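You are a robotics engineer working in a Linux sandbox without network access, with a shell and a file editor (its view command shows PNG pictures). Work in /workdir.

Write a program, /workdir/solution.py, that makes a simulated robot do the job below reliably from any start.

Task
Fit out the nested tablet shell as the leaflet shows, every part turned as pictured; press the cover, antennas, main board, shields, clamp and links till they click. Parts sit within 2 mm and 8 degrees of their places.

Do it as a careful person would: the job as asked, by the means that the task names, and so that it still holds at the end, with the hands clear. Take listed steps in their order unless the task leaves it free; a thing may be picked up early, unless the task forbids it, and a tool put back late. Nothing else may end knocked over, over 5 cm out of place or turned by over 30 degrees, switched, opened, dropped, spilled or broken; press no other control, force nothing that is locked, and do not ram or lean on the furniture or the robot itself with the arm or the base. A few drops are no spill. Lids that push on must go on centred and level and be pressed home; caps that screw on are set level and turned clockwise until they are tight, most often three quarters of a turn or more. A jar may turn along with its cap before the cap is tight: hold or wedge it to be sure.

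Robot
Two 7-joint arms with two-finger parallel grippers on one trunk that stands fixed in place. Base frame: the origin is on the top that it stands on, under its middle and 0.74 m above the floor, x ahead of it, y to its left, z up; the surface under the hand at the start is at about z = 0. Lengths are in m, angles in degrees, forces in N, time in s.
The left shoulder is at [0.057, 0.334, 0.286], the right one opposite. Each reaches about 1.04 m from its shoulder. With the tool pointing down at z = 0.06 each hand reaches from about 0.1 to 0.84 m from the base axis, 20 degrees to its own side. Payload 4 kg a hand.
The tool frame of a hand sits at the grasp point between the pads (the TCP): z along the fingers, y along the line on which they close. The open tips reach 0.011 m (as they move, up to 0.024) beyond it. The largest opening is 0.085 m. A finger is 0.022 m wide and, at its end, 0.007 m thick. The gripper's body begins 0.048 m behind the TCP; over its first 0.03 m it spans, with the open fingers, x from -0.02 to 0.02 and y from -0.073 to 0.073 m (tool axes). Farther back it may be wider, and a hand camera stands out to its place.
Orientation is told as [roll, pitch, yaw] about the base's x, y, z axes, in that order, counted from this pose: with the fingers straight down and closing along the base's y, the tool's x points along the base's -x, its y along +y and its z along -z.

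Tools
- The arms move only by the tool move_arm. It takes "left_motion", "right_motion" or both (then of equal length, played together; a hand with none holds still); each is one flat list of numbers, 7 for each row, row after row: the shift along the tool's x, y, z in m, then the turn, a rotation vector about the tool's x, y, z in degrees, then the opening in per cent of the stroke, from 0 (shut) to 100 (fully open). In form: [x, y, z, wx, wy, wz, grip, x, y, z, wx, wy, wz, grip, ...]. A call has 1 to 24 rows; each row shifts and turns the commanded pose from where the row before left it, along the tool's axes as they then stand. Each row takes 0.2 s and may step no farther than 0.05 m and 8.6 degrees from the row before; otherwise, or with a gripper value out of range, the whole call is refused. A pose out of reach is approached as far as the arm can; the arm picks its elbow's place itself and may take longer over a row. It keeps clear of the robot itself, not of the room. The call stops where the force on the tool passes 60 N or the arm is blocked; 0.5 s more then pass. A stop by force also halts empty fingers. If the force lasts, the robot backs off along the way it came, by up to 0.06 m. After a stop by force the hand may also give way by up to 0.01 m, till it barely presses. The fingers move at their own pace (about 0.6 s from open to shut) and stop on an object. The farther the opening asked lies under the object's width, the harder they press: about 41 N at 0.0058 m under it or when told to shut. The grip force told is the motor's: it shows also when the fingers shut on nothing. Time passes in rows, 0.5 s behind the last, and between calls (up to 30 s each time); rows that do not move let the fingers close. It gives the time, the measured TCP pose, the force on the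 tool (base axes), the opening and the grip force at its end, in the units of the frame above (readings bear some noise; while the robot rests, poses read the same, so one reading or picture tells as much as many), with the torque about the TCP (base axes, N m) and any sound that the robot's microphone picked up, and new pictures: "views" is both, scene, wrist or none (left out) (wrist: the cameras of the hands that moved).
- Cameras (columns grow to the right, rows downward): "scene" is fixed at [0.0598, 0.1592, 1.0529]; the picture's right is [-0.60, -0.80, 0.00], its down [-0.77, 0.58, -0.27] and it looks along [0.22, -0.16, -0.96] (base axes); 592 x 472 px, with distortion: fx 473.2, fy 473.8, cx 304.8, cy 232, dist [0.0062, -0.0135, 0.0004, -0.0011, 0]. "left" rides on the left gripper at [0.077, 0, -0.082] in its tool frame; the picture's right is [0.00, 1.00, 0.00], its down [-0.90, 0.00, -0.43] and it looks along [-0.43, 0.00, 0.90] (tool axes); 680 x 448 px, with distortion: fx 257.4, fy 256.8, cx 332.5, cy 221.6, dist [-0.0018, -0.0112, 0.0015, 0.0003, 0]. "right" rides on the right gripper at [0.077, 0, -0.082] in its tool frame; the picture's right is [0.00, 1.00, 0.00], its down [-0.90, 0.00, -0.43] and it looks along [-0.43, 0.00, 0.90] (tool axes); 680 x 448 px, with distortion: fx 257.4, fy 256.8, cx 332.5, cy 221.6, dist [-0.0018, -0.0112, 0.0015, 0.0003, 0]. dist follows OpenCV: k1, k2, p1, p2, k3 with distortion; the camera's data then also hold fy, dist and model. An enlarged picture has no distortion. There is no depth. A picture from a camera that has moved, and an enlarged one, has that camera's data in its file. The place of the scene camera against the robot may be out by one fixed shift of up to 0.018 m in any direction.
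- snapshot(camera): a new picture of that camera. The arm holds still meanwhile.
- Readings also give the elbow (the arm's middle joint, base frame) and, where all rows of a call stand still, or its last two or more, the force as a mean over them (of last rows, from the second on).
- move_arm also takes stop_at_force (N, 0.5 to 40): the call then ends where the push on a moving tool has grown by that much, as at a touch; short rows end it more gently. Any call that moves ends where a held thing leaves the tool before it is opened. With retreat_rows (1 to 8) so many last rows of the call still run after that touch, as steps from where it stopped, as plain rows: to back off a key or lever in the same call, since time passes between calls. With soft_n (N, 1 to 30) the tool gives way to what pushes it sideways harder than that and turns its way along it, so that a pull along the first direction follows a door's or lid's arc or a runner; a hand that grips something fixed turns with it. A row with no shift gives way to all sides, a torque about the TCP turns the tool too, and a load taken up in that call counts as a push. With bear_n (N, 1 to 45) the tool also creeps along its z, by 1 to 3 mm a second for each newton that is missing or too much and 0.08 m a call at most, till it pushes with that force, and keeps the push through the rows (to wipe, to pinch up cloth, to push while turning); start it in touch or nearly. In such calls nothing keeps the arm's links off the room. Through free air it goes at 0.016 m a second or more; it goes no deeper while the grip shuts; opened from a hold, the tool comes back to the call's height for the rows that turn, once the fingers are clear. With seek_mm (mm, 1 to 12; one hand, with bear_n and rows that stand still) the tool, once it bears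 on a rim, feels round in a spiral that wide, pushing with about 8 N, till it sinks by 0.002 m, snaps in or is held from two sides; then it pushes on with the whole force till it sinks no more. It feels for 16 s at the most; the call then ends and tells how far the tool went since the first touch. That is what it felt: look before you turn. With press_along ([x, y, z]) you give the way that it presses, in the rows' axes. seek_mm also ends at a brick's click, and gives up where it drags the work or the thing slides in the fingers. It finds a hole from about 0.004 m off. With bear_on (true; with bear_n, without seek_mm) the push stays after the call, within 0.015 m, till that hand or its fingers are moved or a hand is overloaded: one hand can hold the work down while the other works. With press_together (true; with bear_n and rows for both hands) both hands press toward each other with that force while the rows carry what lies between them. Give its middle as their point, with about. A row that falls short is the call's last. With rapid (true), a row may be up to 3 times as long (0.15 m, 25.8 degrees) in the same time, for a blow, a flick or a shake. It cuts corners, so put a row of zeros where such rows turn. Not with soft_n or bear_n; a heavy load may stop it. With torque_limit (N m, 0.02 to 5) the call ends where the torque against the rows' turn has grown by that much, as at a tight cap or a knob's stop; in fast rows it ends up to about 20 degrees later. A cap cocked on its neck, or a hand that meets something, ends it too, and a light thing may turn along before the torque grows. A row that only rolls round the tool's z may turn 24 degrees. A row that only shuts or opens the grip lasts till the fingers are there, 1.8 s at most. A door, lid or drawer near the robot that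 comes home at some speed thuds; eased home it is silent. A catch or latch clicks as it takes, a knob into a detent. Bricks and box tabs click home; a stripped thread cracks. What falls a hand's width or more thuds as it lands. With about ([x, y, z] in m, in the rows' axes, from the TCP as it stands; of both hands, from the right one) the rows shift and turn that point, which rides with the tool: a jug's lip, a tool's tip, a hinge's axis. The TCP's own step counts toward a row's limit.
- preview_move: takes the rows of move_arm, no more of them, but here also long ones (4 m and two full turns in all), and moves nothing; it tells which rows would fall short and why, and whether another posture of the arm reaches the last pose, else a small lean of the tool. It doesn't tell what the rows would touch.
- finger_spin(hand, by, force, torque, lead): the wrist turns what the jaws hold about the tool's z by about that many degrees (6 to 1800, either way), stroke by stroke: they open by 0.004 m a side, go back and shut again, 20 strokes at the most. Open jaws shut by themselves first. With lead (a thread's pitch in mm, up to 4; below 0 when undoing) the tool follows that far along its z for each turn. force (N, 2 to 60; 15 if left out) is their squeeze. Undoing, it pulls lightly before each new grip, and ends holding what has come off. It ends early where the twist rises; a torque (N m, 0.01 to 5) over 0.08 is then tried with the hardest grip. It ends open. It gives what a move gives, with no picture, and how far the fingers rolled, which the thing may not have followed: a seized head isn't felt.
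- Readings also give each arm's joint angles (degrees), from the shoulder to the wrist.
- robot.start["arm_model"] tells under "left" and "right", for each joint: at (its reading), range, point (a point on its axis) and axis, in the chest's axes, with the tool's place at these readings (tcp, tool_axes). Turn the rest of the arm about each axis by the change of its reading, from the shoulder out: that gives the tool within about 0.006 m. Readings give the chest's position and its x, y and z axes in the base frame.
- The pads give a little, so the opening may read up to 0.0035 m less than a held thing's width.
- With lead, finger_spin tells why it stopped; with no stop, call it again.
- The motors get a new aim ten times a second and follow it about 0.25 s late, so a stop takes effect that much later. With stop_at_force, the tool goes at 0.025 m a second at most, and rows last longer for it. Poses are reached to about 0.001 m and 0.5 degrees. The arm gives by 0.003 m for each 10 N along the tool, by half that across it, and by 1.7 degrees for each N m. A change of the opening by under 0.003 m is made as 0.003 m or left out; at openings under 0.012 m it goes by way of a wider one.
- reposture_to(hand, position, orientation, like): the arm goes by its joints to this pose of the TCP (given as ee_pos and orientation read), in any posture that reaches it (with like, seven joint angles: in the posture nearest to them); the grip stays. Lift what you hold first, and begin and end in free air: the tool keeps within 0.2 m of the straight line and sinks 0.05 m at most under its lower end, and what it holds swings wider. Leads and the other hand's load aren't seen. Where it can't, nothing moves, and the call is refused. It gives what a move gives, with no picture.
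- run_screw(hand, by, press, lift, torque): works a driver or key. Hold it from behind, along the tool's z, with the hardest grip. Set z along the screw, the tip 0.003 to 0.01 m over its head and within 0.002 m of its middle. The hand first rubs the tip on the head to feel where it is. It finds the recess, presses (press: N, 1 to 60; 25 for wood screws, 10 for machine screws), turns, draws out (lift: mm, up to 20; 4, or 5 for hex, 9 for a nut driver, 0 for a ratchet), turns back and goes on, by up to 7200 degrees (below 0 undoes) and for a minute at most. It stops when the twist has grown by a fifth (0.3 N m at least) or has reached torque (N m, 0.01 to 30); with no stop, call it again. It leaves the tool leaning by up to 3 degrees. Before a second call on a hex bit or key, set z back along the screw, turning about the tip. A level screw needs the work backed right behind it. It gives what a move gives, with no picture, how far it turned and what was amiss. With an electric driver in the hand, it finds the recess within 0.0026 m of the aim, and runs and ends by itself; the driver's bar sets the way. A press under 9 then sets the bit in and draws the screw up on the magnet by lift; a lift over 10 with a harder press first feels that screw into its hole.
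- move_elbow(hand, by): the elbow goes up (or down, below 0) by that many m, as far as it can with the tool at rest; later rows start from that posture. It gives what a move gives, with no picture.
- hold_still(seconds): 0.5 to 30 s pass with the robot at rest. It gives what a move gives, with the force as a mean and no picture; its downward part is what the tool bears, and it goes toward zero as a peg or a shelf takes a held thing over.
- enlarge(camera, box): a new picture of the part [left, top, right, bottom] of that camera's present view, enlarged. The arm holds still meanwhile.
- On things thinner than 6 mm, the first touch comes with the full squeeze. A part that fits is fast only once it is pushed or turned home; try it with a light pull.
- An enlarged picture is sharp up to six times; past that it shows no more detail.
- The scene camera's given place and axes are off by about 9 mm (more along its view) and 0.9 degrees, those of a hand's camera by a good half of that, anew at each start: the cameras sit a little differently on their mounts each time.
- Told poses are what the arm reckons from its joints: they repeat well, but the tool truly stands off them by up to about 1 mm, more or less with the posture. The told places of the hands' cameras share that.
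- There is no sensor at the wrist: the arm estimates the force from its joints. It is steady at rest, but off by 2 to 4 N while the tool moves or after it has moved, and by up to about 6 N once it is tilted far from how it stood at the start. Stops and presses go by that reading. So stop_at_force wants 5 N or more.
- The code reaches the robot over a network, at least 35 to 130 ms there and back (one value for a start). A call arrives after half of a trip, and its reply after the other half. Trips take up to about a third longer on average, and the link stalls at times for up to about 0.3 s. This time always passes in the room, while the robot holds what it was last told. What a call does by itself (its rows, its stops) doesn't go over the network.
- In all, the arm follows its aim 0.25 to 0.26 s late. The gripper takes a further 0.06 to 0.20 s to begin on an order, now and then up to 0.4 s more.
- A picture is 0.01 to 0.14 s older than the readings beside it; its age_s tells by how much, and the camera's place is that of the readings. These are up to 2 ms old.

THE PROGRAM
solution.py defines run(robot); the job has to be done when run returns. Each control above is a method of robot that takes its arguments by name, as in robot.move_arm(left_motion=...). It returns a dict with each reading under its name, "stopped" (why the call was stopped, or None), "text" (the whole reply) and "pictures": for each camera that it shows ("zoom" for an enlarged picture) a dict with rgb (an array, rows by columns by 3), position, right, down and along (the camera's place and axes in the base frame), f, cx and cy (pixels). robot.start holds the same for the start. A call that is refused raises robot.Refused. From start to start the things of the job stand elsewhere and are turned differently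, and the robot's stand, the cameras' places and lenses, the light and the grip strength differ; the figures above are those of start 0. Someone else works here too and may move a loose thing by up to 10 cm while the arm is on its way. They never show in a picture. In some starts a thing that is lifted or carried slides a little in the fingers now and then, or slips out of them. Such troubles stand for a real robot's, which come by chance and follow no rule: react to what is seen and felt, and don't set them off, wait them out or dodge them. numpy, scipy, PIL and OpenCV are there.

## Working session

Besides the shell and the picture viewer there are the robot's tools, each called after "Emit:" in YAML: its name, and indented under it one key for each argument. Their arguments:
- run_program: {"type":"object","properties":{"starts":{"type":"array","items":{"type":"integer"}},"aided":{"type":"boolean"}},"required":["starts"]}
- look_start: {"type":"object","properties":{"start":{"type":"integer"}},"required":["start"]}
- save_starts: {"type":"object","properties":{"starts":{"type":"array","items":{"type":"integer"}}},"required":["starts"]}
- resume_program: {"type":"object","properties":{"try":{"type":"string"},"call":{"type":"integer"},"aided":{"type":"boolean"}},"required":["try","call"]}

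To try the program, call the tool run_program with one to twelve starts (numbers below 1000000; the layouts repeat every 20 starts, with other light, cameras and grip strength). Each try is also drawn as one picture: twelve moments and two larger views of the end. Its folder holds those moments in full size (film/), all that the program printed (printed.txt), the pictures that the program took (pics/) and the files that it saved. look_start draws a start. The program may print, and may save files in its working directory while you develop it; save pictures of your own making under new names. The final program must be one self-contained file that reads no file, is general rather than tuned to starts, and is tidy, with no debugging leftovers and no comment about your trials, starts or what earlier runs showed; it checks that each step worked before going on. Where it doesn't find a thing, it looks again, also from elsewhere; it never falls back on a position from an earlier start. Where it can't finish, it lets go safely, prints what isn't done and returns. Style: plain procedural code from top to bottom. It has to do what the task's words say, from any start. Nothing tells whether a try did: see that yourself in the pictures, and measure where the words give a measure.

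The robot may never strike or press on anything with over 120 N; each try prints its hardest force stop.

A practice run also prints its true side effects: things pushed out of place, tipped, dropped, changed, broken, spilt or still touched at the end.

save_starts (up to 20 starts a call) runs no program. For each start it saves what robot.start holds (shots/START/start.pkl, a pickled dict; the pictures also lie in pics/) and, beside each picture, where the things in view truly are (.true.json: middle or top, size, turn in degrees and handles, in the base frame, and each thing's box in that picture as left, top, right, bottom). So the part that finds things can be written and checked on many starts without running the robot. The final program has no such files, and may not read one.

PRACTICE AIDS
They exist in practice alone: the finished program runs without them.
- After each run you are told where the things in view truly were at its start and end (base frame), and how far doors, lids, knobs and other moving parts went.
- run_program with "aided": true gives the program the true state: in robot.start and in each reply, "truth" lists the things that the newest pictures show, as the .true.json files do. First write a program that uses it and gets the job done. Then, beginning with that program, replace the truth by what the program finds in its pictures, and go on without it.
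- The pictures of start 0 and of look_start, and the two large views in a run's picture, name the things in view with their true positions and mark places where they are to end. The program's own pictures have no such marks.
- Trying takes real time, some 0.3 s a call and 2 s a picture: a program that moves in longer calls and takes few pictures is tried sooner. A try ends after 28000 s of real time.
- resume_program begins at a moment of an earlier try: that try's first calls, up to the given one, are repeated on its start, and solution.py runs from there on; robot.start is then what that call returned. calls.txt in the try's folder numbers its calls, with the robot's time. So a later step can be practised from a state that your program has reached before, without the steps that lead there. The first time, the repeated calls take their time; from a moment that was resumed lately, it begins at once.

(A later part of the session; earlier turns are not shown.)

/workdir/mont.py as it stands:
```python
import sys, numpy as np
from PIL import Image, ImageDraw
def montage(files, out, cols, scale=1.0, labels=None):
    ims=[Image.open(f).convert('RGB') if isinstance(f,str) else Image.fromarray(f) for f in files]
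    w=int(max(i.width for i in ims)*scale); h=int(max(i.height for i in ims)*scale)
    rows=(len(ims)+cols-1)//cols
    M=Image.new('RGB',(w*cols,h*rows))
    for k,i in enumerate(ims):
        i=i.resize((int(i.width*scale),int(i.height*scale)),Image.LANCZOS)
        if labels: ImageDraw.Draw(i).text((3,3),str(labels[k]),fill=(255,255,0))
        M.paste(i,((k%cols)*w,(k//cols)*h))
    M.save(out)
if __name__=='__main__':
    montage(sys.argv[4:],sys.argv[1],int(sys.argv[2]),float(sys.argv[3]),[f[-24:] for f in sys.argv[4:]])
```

View /workdir/v/m2.png

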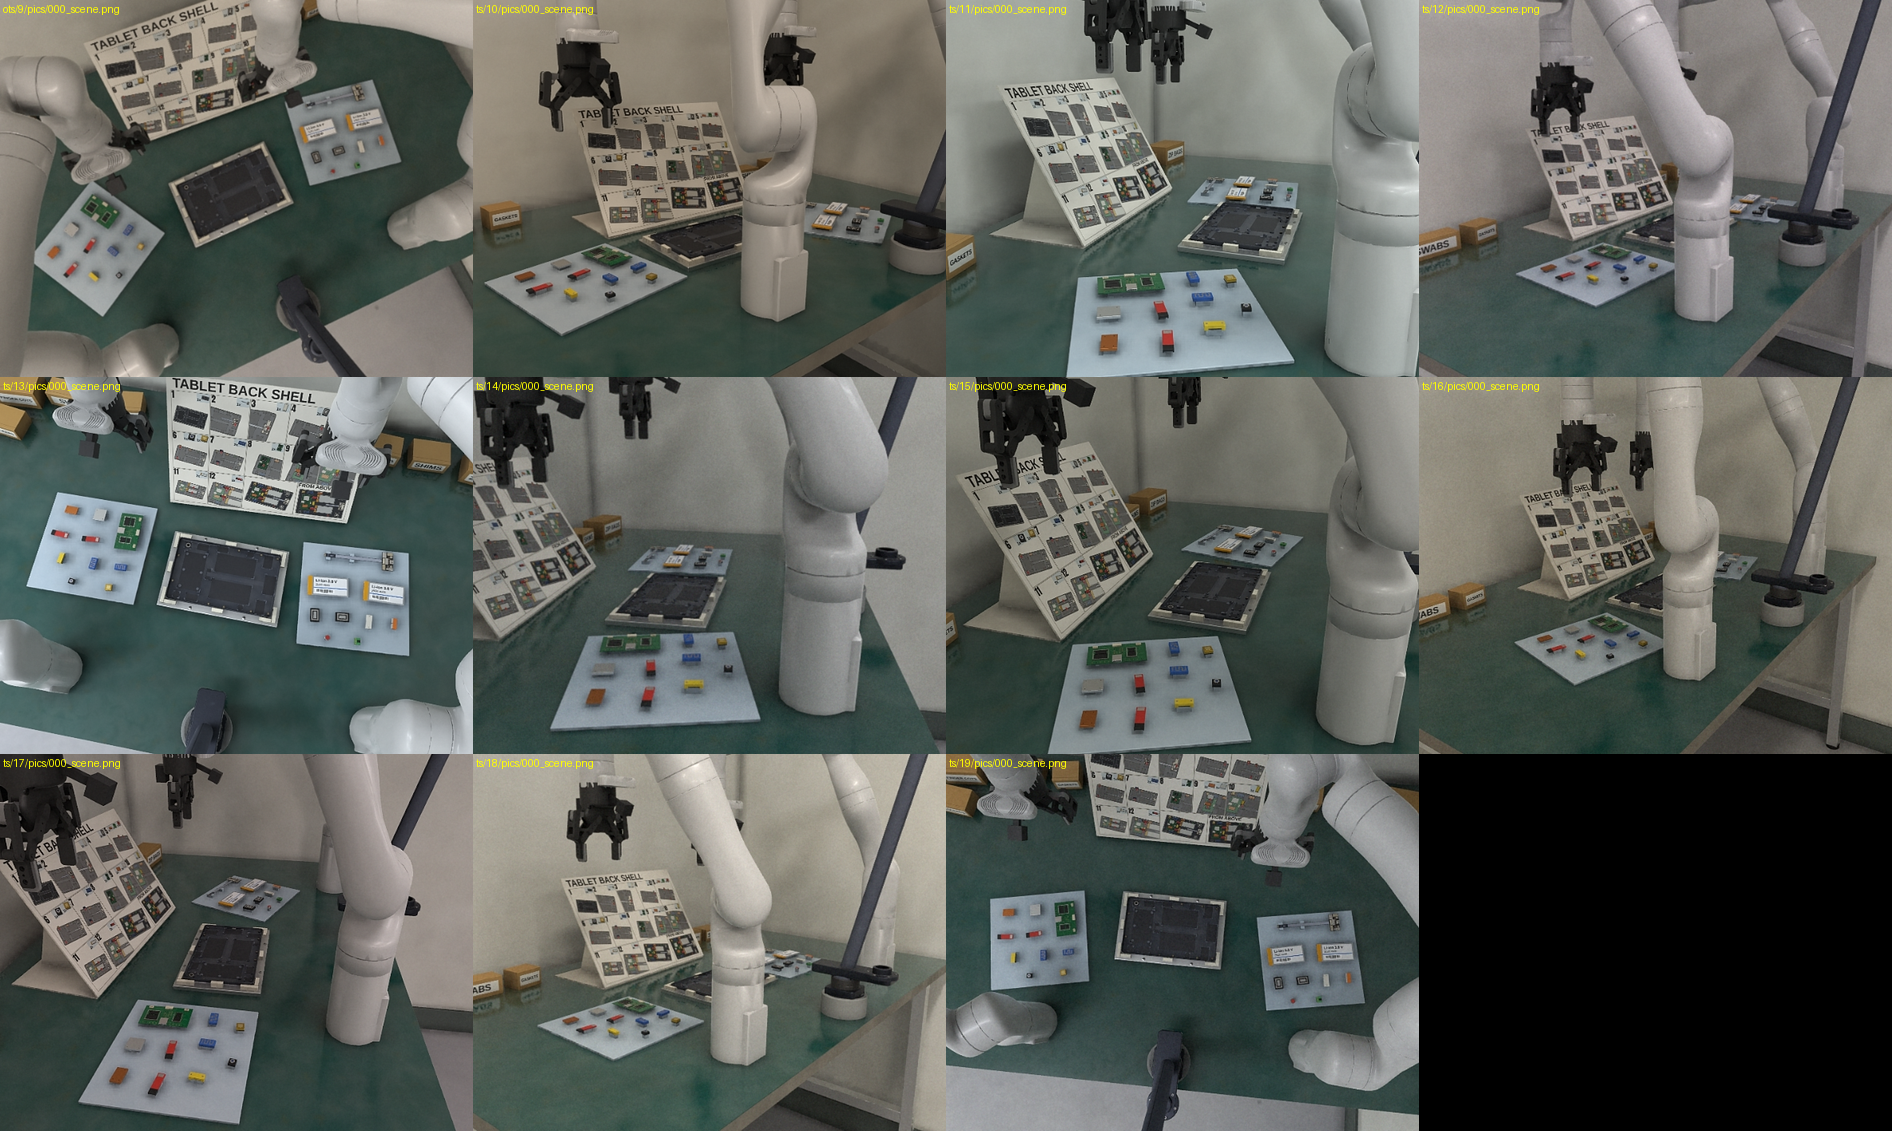

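```bash
cd /workdir; cat > base.py <<'E'
import numpy as np, cv2, pickle, json, time
from scipy.spatial.transform import Rotation as Rot
R0=np.diag([-1.,1.,-1.])
def ori(o): return Rot.from_euler('xyz',o,degrees=True).as_matrix()@R0
class S: pass
st=S(); st.n=0
def upd(r):
    st.r=r
    return r
def pose(h):
    return np.array(st.r[h+'_ee_pos']), ori(st.r[h+'_orientation'])
def init(robot):
    st.robot=robot; upd(robot.start)
    st.cmd={h:pose(h) for h in ('left','right')}
    st.grip={'left':100,'right':100}
def rows_to(p0,R0_,p1,R1,g,step=0.045,ang=8.0):
    rv=Rot.from_matrix(R0_.T@R1).as_rotvec()
    n=int(max(1,np.ceil(np.linalg.norm(p1-p0)/step),np.ceil(np.degrees(np.linalg.norm(rv))/ang)))
    rows=[];R=R0_
    for i in range(n):
        rows.append(list(R.T@(p1-p0)/n)+list(np.degrees(rv)/n)+[g])
        R=R@Rot.from_rotvec(rv/n).as_matrix()
    return rows
def goto(h,p,o=(0,0,0),g=None,**kw):
    if g is not None: st.grip[h]=g
    p0,Ra=pose(h); R1=ori(o); p=np.array(p,float)
    rows=rows_to(p0,Ra,p,R1,st.grip[h],kw.pop('step',0.045))
    for i in range(0,len(rows),24):
        r=upd(st.robot.move_arm(**{h+'_motion':[float(x) for row in rows[i:i+24] for x in row]},**kw))
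        if r['stopped']: print('stopped',r['stopped']); break
    return r
def keep(name,pic):
    pickle.dump(pic,open(name+'.pkl','wb'))
    cv2.imwrite(name+'.png',pic['rgb'][:,:,::-1])
def snap(h,name):
    r=st.robot.snapshot(camera=h); keep(name,r['pictures'][h]); return r
def zoom(h,box,name):
    r=st.robot.enlarge(camera=h,box=[int(b) for b in box]); keep(name,r['pictures']['zoom']); return r
E
cat base.py > solution.py; cat >> solution.py <<'E'
def run(robot):
    init(robot)
    print(robot.start.get('truth'))
    r=goto('right',(0.40,0.0,0.20),(0,-25,0),0); print(r['text'])
    r=snap('right','leaf'); print(r['text']); print(r.keys())
    r=zoom('right',(200,100,440,300),'leafz'); print(r['text']); print({k:(v.shape if k=='rgb' else v) for k,v in r['pictures']['zoom'].items()})
    print(r.get('truth'))
    r=goto('right',(0.32,0.03,0.16),(0,20,0),100); print(r['text'])
    r=snap('right','shell')
    print(r.get('truth'))
    r=zoom('right',(170,60,510,284),'shellz');print(r['text'])
E
```

```text
(no output)
```

Emit:
run_program:
  starts: [0]
  aided: true

```text
start 0: the program ran to its end; ended at 4 s after 6 calls; force stops 0; side effects: none; picture: runs/003_start0/film.png
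truly, at the start (base frame, m): kitted charging board middle [0.401, -0.368, 0.015], turned 74.0 degrees; vibration motor middle [0.255, -0.193, 0.016], turned -106.0 degrees; headphone jack middle [0.237, -0.254, 0.016], turned 166.0 degrees; volume key block middle [0.261, -0.342, 0.016], turned -20.0 degrees; rear camera middle [0.266, 0.265, 0.016], turned -59.0 degrees; front camera middle [0.231, 0.342, 0.016], turned -73.0 degrees; battery cell middle [0.366, -0.22, 0.015], turned -104.0 degrees; speaker box middle [0.308, -0.177, 0.016], turned -103.0 degrees; battery cell middle [0.33, -0.339, 0.015], turned -108.0 degrees; speaker box middle [0.293, -0.235, 0.016], turned -14.0 degrees; port cover middle [0.273, -0.29, 0.015], turned -109.0 degrees; ribbon clamp middle [0.258, 0.396, 0.016], turned -69.0 degrees; main board middle [0.394, 0.314, 0.015], turned -63.0 degrees; large shield middle [0.39, 0.396, 0.012], turned 25.0 degrees; small shield middle [0.361, 0.457, 0.012], turned -68.0 degrees; antenna middle [0.317, 0.274, 0.016], turned -62.0 degrees
truly, at the end (base frame, m): kitted charging board middle [0.401, -0.368, 0.015], turned 74.0 degrees; vibration motor middle [0.255, -0.193, 0.016], turned -106.0 degrees; headphone jack middle [0.237, -0.254, 0.016], turned 166.0 degrees; volume key block middle [0.261, -0.342, 0.016], turned -20.0 degrees; rear camera middle [0.266, 0.265, 0.016], turned -59.0 degrees; front camera middle [0.231, 0.342, 0.016], turned -73.0 degrees; battery cell middle [0.366, -0.22, 0.015], turned -104.0 degrees; speaker box middle [0.308, -0.177, 0.016], turned -103.0 degrees; battery cell middle [0.33, -0.339, 0.015], turned -108.0 degrees; speaker box middle [0.293, -0.235, 0.016], turned -14.0 degrees; port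 cover middle [0.273, -0.29, 0.015], turned -109.0 degrees; ribbon clamp middle [0.258, 0.396, 0.016], turned -69.0 degrees; main board middle [0.394, 0.314, 0.015], turned -63.0 degrees; large shield middle [0.39, 0.396, 0.012], turned 25.0 degrees; small shield middle [0.361, 0.457, 0.012], turned -68.0 degrees; antenna middle [0.317, 0.274, 0.016], turned -62.0 degrees
's z of: [360.0, -100.0]
chest position: [0.0002, -0.0, 0.2858]
chest axes: [[1.0, 0.0, 0.0], [0.0, 1.0, 0.0], [0.0, 0.0, 1.0]]
[{'name': 'kitted charging board', 'centre': [0.401, -0.368, 0.015], 'size': [0.026, 0.044, 0.003], 'yaw': 74.0, 'tilt': 0, 'foot_top_z': [0.013, 0.016]}, {'name': 'vibration motor', 'centre': [0.255, -0.193, 0.016], 'size': [0.012, 0.012, 0.005], 'yaw': -106.0, 'tilt': 0, 'foot_top_z': [0.013, 0.018]}, {'name': 'headphone jack', 'centre': [0.237, -0.254, 0.016], 'size': [0.014, 0.012, 0.006], 'yaw': 166.0, 'tilt': 0, 'foot_top_z': [0.013, 0.019]}, {'name': 'volume key block', 'centre': [0.261, -0.342, 0.016], 'size': [0.024, 0.012, 0.006], 'yaw': -20.0, 'tilt': 0, 'foot_top_z': [0.013, 0.019]}, {'name': 'rear camera', 'centre': [0.266, 0.265, 0.016], 'size': [0.014, 0.014, 0.006], 'yaw': -59.0, 'tilt': 0, 'foot_top_z': [0.013, 0.019]}, {'name': 'front camera', 'centre': [0.231, 0.342, 0.016], 'size': [0.012, 0.012, 0.006], 'yaw': -73.0, 'tilt': 0, 'foot_top_z': [0.013, 0.019]}, {'name': 'battery cell', 'centre': [0.366, -0.22, 0.015], 'size': [0.09, 0.044, 0.004], 'yaw': -104.0, 'tilt': 0, 'foot_top_z': [0.013, 0.017]}, {'name': 'speaker box', 'centre': [0.308, -0.177, 0.016], 'size': [0.02, 0.03, 0.006], 'yaw': -103.0, 'tilt': 0, 'foot_top_z': [0.013, 0.019]}, {'name': 'battery cell', 'centre': [0.33, -0.339, 0.015], 'size': [0.09, 0.044, 0.004], 'yaw': -108.0, 'tilt': 0, 'foot_top_z':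 [0.013, 0.017]}, {'name': 'speaker box', 'centre': [0.293, -0.235, 0.016], 'size': [0.02, 0.03, 0.006], 'yaw': -14.0, 'tilt': 0, 'foot_top_z': [0.013, 0.019]}, {'name': 'port cover', 'centre': [0.273, -0.29, 0.015], 'size': [0.012, 0.03, 0.005], 'yaw': -109.0, 'tilt': 0, 'foot_top_z': [0.013, 0.018]}, {'name': 'ribbon clamp', 'centre': [0.258, 0.396, 0.016], 'size': [0.01, 0.024, 0.006], 'yaw': -69.0, 'tilt': 0, 'foot_top_z': [0.013, 0.019]}, {'name': 'main board', 'centre': [0.394, 0.314, 0.015], 'size': [0.05, 0.088, 0.004], 'yaw': -63.0, 'tilt': 0, 'foot_top_z': [0.013, 0.017]}, {'name': 'large shield', 'centre': [0.39, 0.396, 0.012], 'size': [0.028, 0.026, 0.003], 'yaw': 25.0, 'tilt': 0, 'foot_top_z': [0.011, 0.014]}, {'name': 'small shield', 'centre': [0.361, 0.457, 0.012], 'size': [0.028, 0.018, 0.003], 'yaw': -68.0, 'tilt': 0, 'foot_top_z': [0.011, 0.014]}, {'name': 'antenna', 'centre': [0.317, 0.274, 0.016], 'size': [0.026, 0.014, 0.005], 'yaw': -62.0, 'tilt': 0, 'foot_top_z': [0.013, 0.018]}]
1.98 times; it has an f, cx and cy of its own
```

```bash
cd /workdir; ls -R runs/003_start0; cut -c1-600 runs/003_start0/printed.txt; cat runs/003_start0/calls.txt | cut -c1-300
```

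```text
runs/003_start0:
calls.txt
film
film.png
leaf.pkl
leaf.png
leafz.pkl
leafz.png
pics
printed.txt
shell.pkl
shell.png
shellz.pkl
shellz.png
solution.py

runs/003_start0/film:
00_0s.png
01_0s.png
02_0s.png
03_0s.png
04_0s.png
05_0s.png
06_4s.png
07_4s.png
08_4s.png
09_4s.png
10_4s.png
11_4s.png

runs/003_start0/pics:
000_left.json
000_left.png
000_right.json
000_right.png
000_scene.json
000_scene.png
002_right.json
002_right.png
003_zoom.json
003_zoom.png
005_right.json
005_right.png
006_zoom.json
006_zoom.png
[{'name': 'kitted charging board', 'centre': [0.401, -0.368, 0.015], 'size': [0.026, 0.044, 0.003], 'yaw': 74.0, 'tilt': 0, 'foot_top_z': [0.013, 0.016]}, {'name': 'vibration motor', 'centre': [0.255, -0.193, 0.016], 'size': [0.012, 0.012, 0.005], 'yaw': -106.0, 'tilt': 0, 'foot_top_z': [0.013, 0.018]}, {'name': 'headphone jack', 'centre': [0.237, -0.254, 0.016], 'size': [0.014, 0.012, 0.006], 'yaw': 166.0, 'tilt': 0, 'foot_top_z': [0.013, 0.019]}, {'name': 'volume key block', 'centre': [0.261, -0.342, 0.016], 'size': [0.024, 0.012, 0.006], 'yaw': -20.0, 'tilt': 0, 'foot_top_z': [0.013, 0.019]
time: 1.8
left_ee_pos: [0.4732, 0.2673, 0.3053]
left_orientation: [-0.1, -0.1, 0.1]
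left_contact_force: [0.1, 0.3, 0.1]
left_moment: [-0.05, -0.03, 0.0]
left_finger_gap: 0.0851
left_gripper_force: 0.1
left_joint angles: [-33.4, 28.2, -65.6, 87.1, 25.8, 81.3, 146.4]
left_elbow: [0.2171, 0.4451, 0.659]
right_ee_pos: [0.3995, -0.0005, 0.2001]
right_orientation: [0.0, -25.0, 0.1]
right_contact_force: [0.2, -1.2, -1.1]
right_moment: [0.01, -0.09, -0.11]
right_finger_gap: 0.0
right_gripper_force: 30.1
right_joint angles: [49.4, 21.0, -10.6, 108.6, 37.8, 43.5, 94.9]
right_elbow: [0.162, -0.2201, 0.6789]
right joints allow a turn about the tool's z of: [340.0, -90.0]
chest position: [0.0002, -0.0, 0.2858]
chest axes: [[1.0, 0.0, 0.0], [0.0, 1.0, 0.0], [0.0, 0.0, 1.0]]
taken
dict_keys(['stopped', 'text', 'taken', 'truth', 'pictures'])
2.23 times; it has an f, cx and cy of its own
{'position': array([ 0.296 , -0.0008,  0.2418]), 'right': array([-1.9e-03,  1.0e+00, -1.0e-04]), 'down': array([0.6366, 0.0013, 0.7712]), 'along': array([ 0.7712,  0.0014, -0.6366]), 'f': 574.2, 'cx': 368.2, 'cy': 273.7, 'age_s': 0.134, 'rgb': (449, 680, 3)}
[{'name': 'kitted charging board', 'centre': [0.401, -0.368, 0.015], 'size': [0.026, 0.044, 0.003], 'yaw': 74.0, 'tilt': 0, 'foot_top_z': [0.013, 0.016]}, {'name': 'vibration motor', 'centre': [0.255, -0.193, 0.016], 'size': [0.012, 0.012, 0.005], 'yaw': -106.0, 'tilt': 0, 'foot_top_z': [0.013, 0.018]}, {'name': 'headphone jack', 'centre': [0.237, -0.254, 0.016], 'size': [0.014, 0.012, 0.006], 'yaw': 166.0, 'tilt': 0, 'foot_top_z': [0.013, 0.019]}, {'name': 'volume key block', 'centre': [0.261, -0.342, 0.016], 'size': [0.024, 0.012, 0.006], 'yaw': -20.0, 'tilt': 0, 'foot_top_z': [0.013, 0.019]
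time: 3.8
left_ee_pos: [0.4732, 0.2672, 0.3054]
left_orientation: [-0.1, -0.1, 0.1]
left_contact_force: [-0.1, 0.4, 0.1]
left_moment: [-0.08, -0.05, 0.0]
left_finger_gap: 0.0851
left_gripper_force: 0.1
left_joint angles: [-33.5, 28.2, -65.6, 87.1, 25.8, 81.3, 146.4]
left_elbow: [0.2169, 0.4439, 0.6592]
right_ee_pos: [0.3204, 0.0304, 0.1601]
right_orientation: [0.0, 20.1, 0.0]
right_contact_force: [0.8, -0.6, -0.2]
right_moment: [-0.01, 0.05, 0.01]
right_finger_gap: 0.0848
right_gripper_force: 0.0
right_joint angles: [28.1, 40.0, -27.5, 85.9, 1.7, 70.3, 127.4]
right_elbow: [0.2991, -0.2092, 0.6099]
right joints allow a turn about the tool's z of: [360.0, -100.0]
chest position: [0.0002, -0.0, 0.2858]
chest axes: [[1.0, 0.0, 0.0], [0.0, 1.0, 0.0], [0.0, 0.0, 1.0]]
[{'name': 'kitted charging board', 'centre': [0.401, -0.368, 0.015], 'size': [0.026, 0.044, 0.003], 'yaw': 74.0, 'tilt': 0, 'foot_top_z': [0.013, 0.016]}, {'name': 'vibration motor', 'centre': [0.255, -0.193, 0.016], 'size': [0.012, 0.012, 0.005], 'yaw': -106.0, 'tilt': 0, 'foot_top_z': [0.013, 0.018]}, {'name': 'headphone jack', 'centre': [0.237, -0.254, 0.016], 'size': [0.014, 0.012, 0.006], 'yaw': 166.0, 'tilt': 0, 'foot_top_z': [0.013, 0.019]}, {'name': 'volume key block', 'centre': [0.261, -0.342, 0.016], 'size': [0.024, 0.012, 0.006], 'yaw': -20.0, 'tilt': 0, 'foot_top_z': [0.013, 0.019]
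1.98 times; it has an f, cx and cy of its own
1 1.8 s move_arm
2 1.9 s snapshot
3 2.0 s enlarge
4 3.8 s move_arm
5 3.9 s snapshot
6 4.0 s enlarge
```

View /workdir/runs/003_start0/film.png

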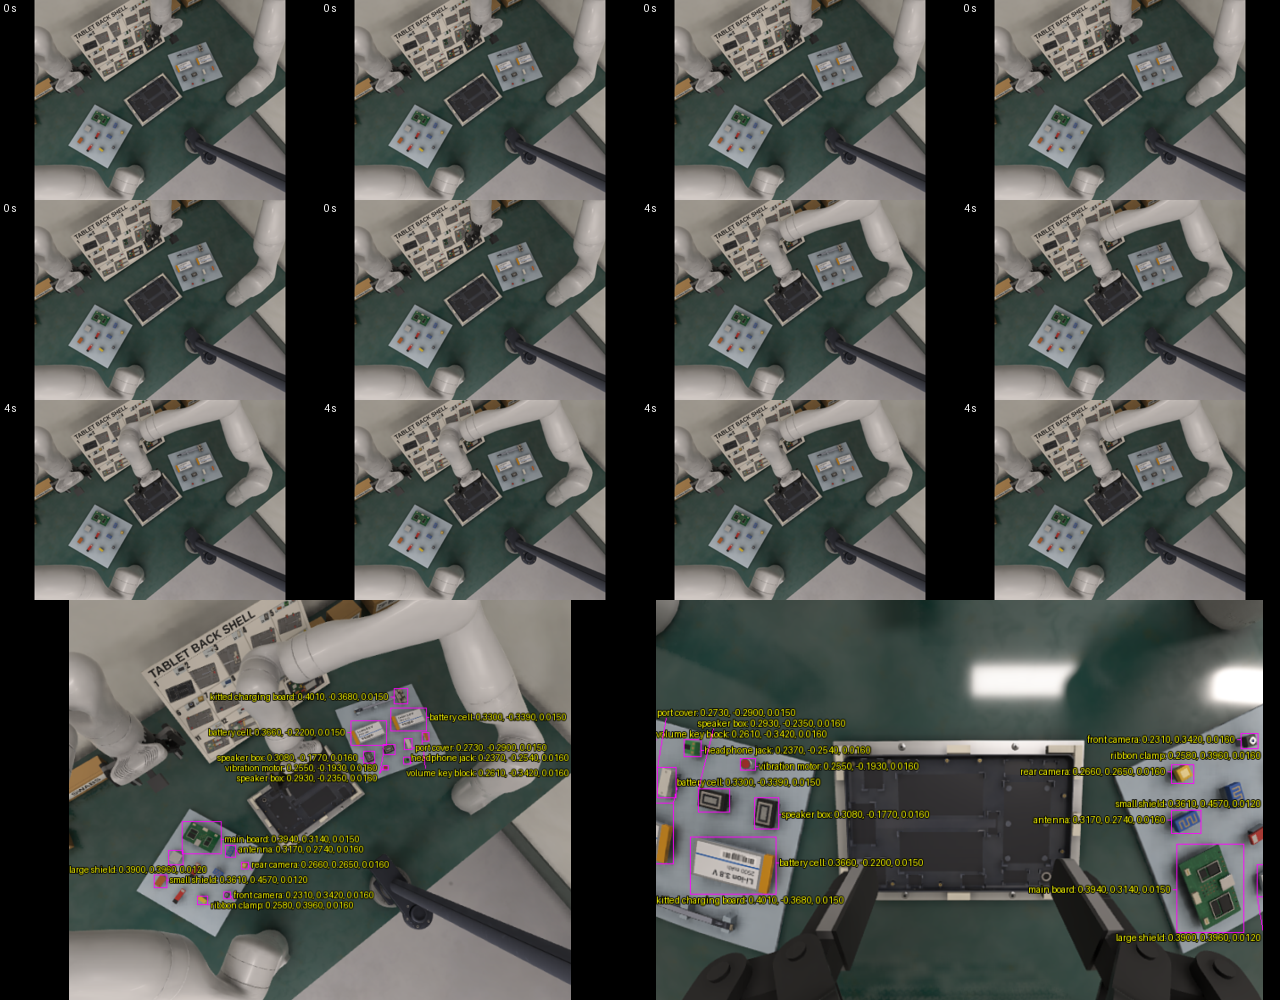

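```bash
cd /workdir; python3 mont.py v/m1.png 2 1.3 runs/003_start0/{leaf,leafz,shell,shellz}.png
```

```text
(no output)
```

View /workdir/v/m1.png

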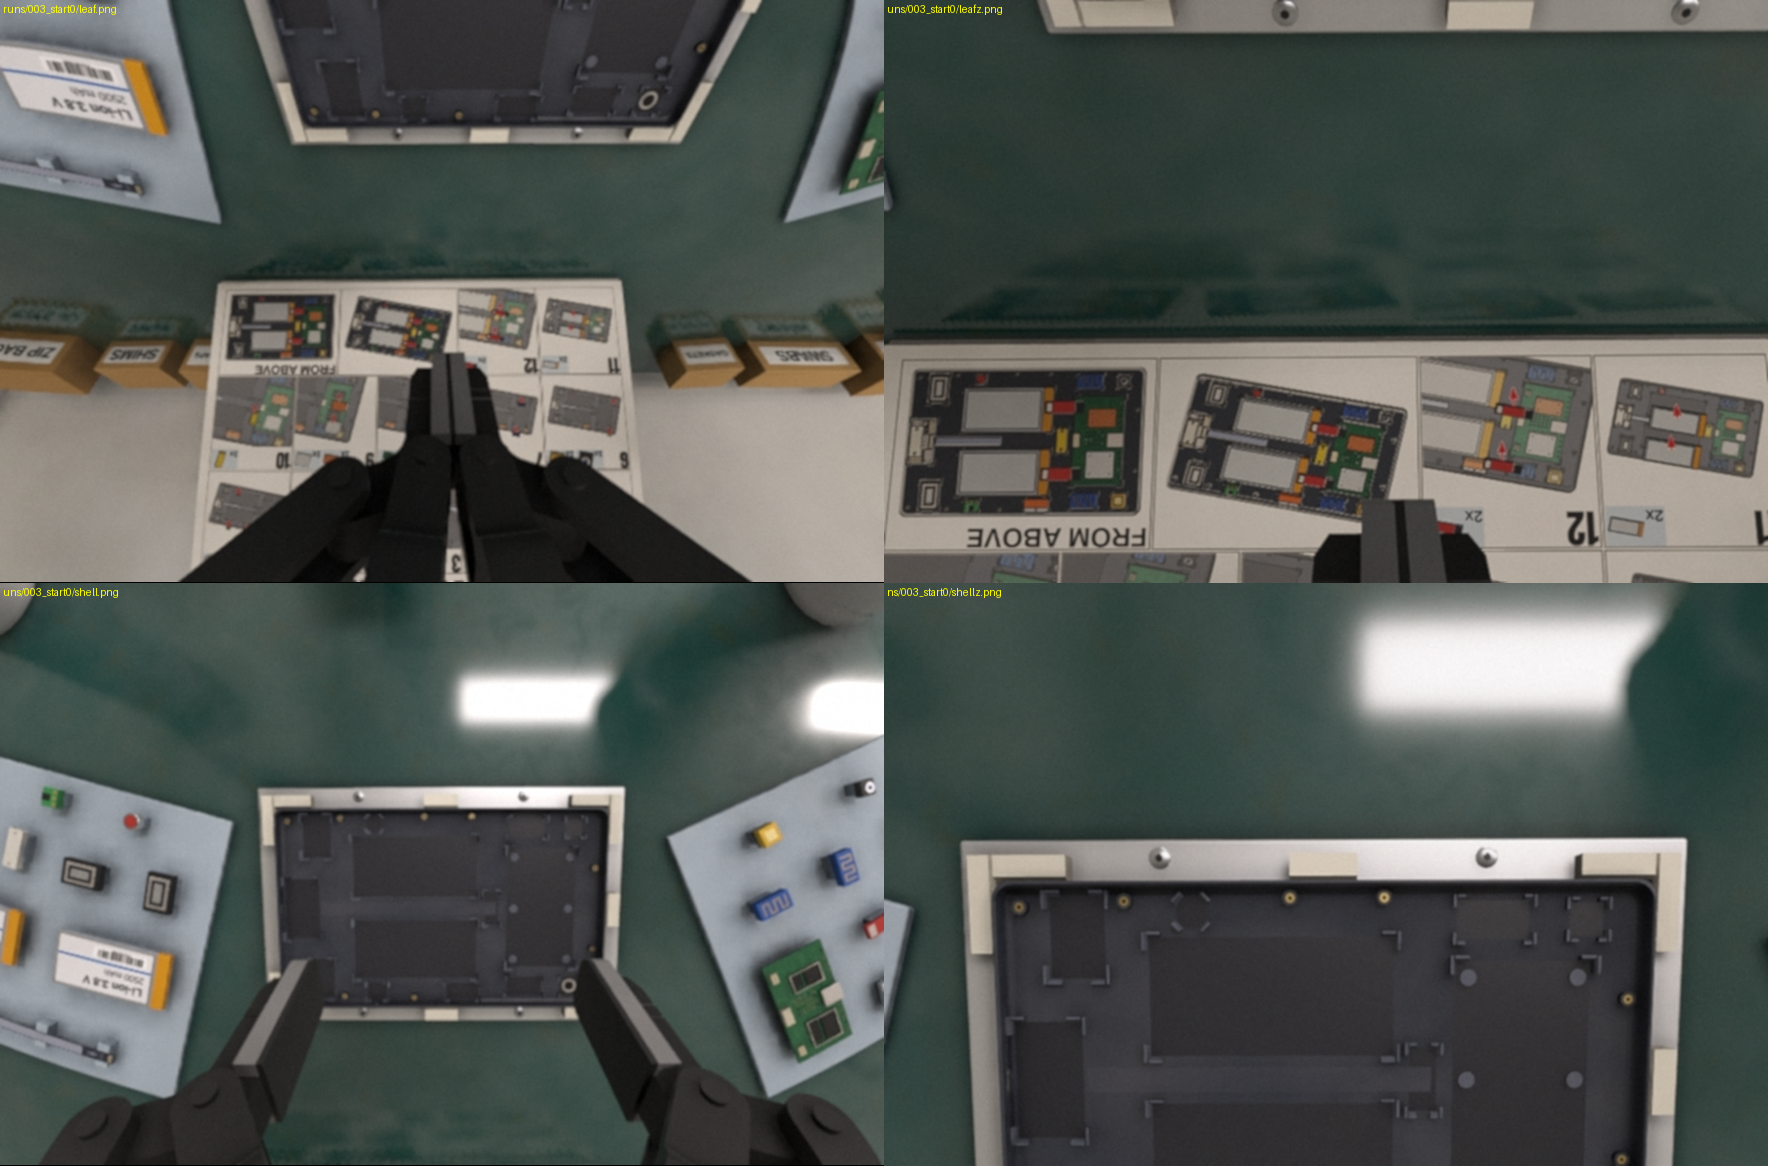

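```bash
cd /workdir; cat >> base.py <<'E'
def scan(h,box,z,name):
    """stitched enlargement of box at zoom z"""
    w,hh=680/z,448/z
    nx=int(np.ceil((box[2]-box[0])/(w-4))); ny=int(np.ceil((box[3]-box[1])/(hh-4)))
    tiles=[]
    for j in range(ny):
        for i in range(nx):
            x=box[0]+i*(w-4); y=box[1]+j*(hh-4)
            x=min(x,679-w); y=min(y,447-hh)
            tiles.append(st.robot.enlarge(camera=h,box=[int(x),int(y),int(x+w),int(y+hh)])['pictures']['zoom'])
    f=257.4*z
    W,H=int((box[2]-box[0])*z),int((box[3]-box[1])*z)
    cx=(332.5-box[0])*z; cy=(221.6-box[1])*z
    out=np.zeros((H,W,3),np.uint8)
    for t in tiles:
        s=f/t['f']
        M=np.array([[s,0,cx-s*t['cx']],[0,s,cy-s*t['cy']]])
        im=cv2.warpAffine(t['rgb'],M,(W,H),flags=cv2.INTER_CUBIC)
        m=cv2.warpAffine(np.full(t['rgb'].shape[:2],255,np.uint8),M,(W,H))
        m=cv2.erode(m,np.ones((5,5),np.uint8))==255
        out[m]=im[m]
    pic=dict(tiles[0]); pic.update(rgb=out,f=f,cx=cx,cy=cy)
    keep(name,pic)
E
cat base.py > solution.py; cat >> solution.py <<'E'
def run(robot):
    init(robot)
    goto('right',(0.40,-0.30,0.25),(0,0,0),100)
    goto('left',(0.47,0.03,0.25),(0,-50,0),100)
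    snap('left','leaf')
    scan('left',(150,0,520,260),4,'leafs')
    goto('left',(0.49,0.03,0.33),(0,-55,0),100)
    snap('left','leaf2')
    scan('left',(150,0,520,260),4,'leafs2')
    goto('left',(0.35,0.03,0.14),(0,10,0),100)
    snap('left','shell')
    scan('left',(150,60,520,280),4,'shells')
    goto('left',(0.38,0.36,0.14),(0,10,0),100)
    snap('left','matl')
    scan('left',(150,20,520,300),4,'matls')
    goto('right',(0.38,-0.27,0.14),(0,10,0),100)
    snap('right','matr')
    scan('right',(150,20,520,300),4,'matrs')
E
```

```text
(no output)
```

Emit:
run_program:
  starts: [0]

```text
start 0: the program ran to its end; ended at 18 s after 56 calls; force stops 0; side effects: none; picture: runs/004_start0/film.png
truly, at the start (base frame, m): kitted charging board middle [0.401, -0.368, 0.015], turned 74.0 degrees; vibration motor middle [0.255, -0.193, 0.016], turned -106.0 degrees; headphone jack middle [0.237, -0.254, 0.016], turned 166.0 degrees; volume key block middle [0.261, -0.342, 0.016], turned -20.0 degrees; rear camera middle [0.266, 0.265, 0.016], turned -59.0 degrees; front camera middle [0.231, 0.342, 0.016], turned -73.0 degrees; battery cell middle [0.366, -0.22, 0.015], turned -104.0 degrees; speaker box middle [0.308, -0.177, 0.016], turned -103.0 degrees; battery cell middle [0.33, -0.339, 0.015], turned -108.0 degrees; speaker box middle [0.293, -0.235, 0.016], turned -14.0 degrees; port cover middle [0.273, -0.29, 0.015], turned -109.0 degrees; ribbon clamp middle [0.258, 0.396, 0.016], turned -69.0 degrees; main board middle [0.394, 0.314, 0.015], turned -63.0 degrees; large shield middle [0.39, 0.396, 0.012], turned 25.0 degrees; small shield middle [0.361, 0.457, 0.012], turned -68.0 degrees; antenna middle [0.317, 0.274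, 0.016], turned -62.0 degrees
truly, at the end (base frame, m): kitted charging board middle [0.401, -0.368, 0.015], turned 74.0 degrees; vibration motor middle [0.255, -0.193, 0.016], turned -106.0 degrees; headphone jack middle [0.237, -0.254, 0.016], turned 166.0 degrees; volume key block middle [0.261, -0.342, 0.016], turned -20.0 degrees; rear camera middle [0.266, 0.265, 0.016], turned -59.0 degrees; front camera middle [0.231, 0.342, 0.016], turned -73.0 degrees; battery cell middle [0.366, -0.22, 0.015], turned -104.0 degrees; speaker box middle [0.308, -0.177, 0.016], turned -103.0 degrees; battery cell middle [0.33, -0.339, 0.015], turned -108.0 degrees; speaker box middle [0.293, -0.235, 0.016], turned -14.0 degrees; port cover middle [0.273, -0.29, 0.015], turned -109.0 degrees; ribbon clamp middle [0.258, 0.396, 0.016], turned -69.0 degrees; main board middle [0.394, 0.314, 0.015], turned -63.0 degrees; large shield middle [0.39, 0.396, 0.012], turned 25.0 degrees; small shield middle [0.361, 0.457, 0.012], turned -68.0 degrees; antenna middle [0.317, 0.274, 0.016], turned -62.0 degrees
```

View /workdir/runs/004_start0/leafs.png

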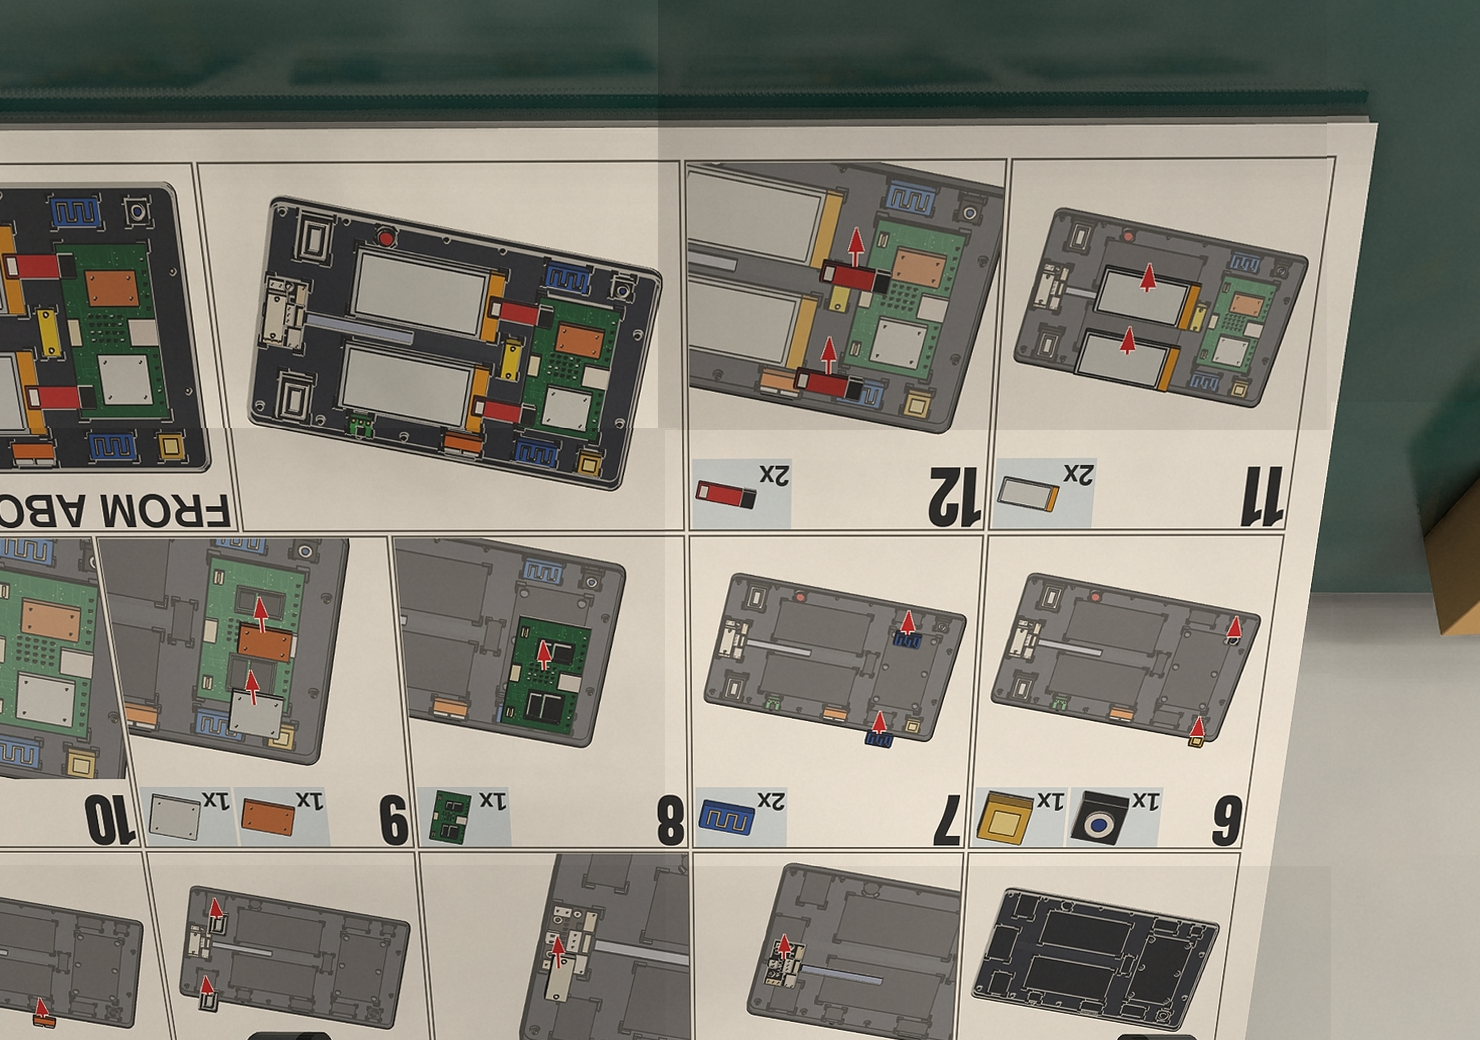

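View /workdir/runs/004_start0/leafs2.png

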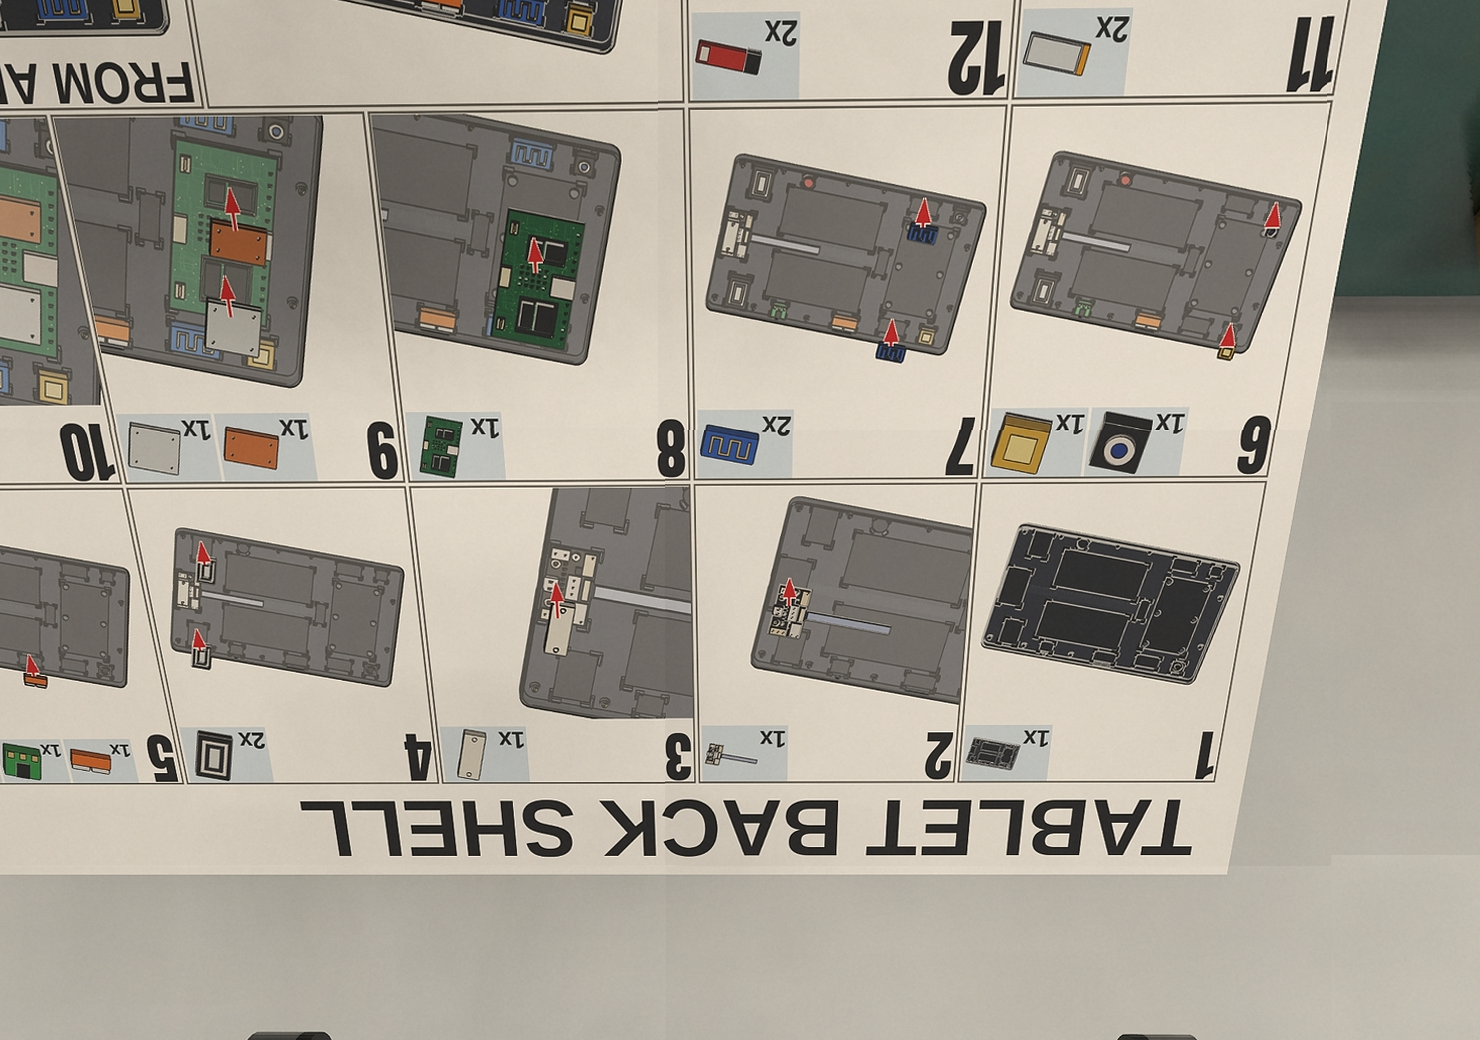

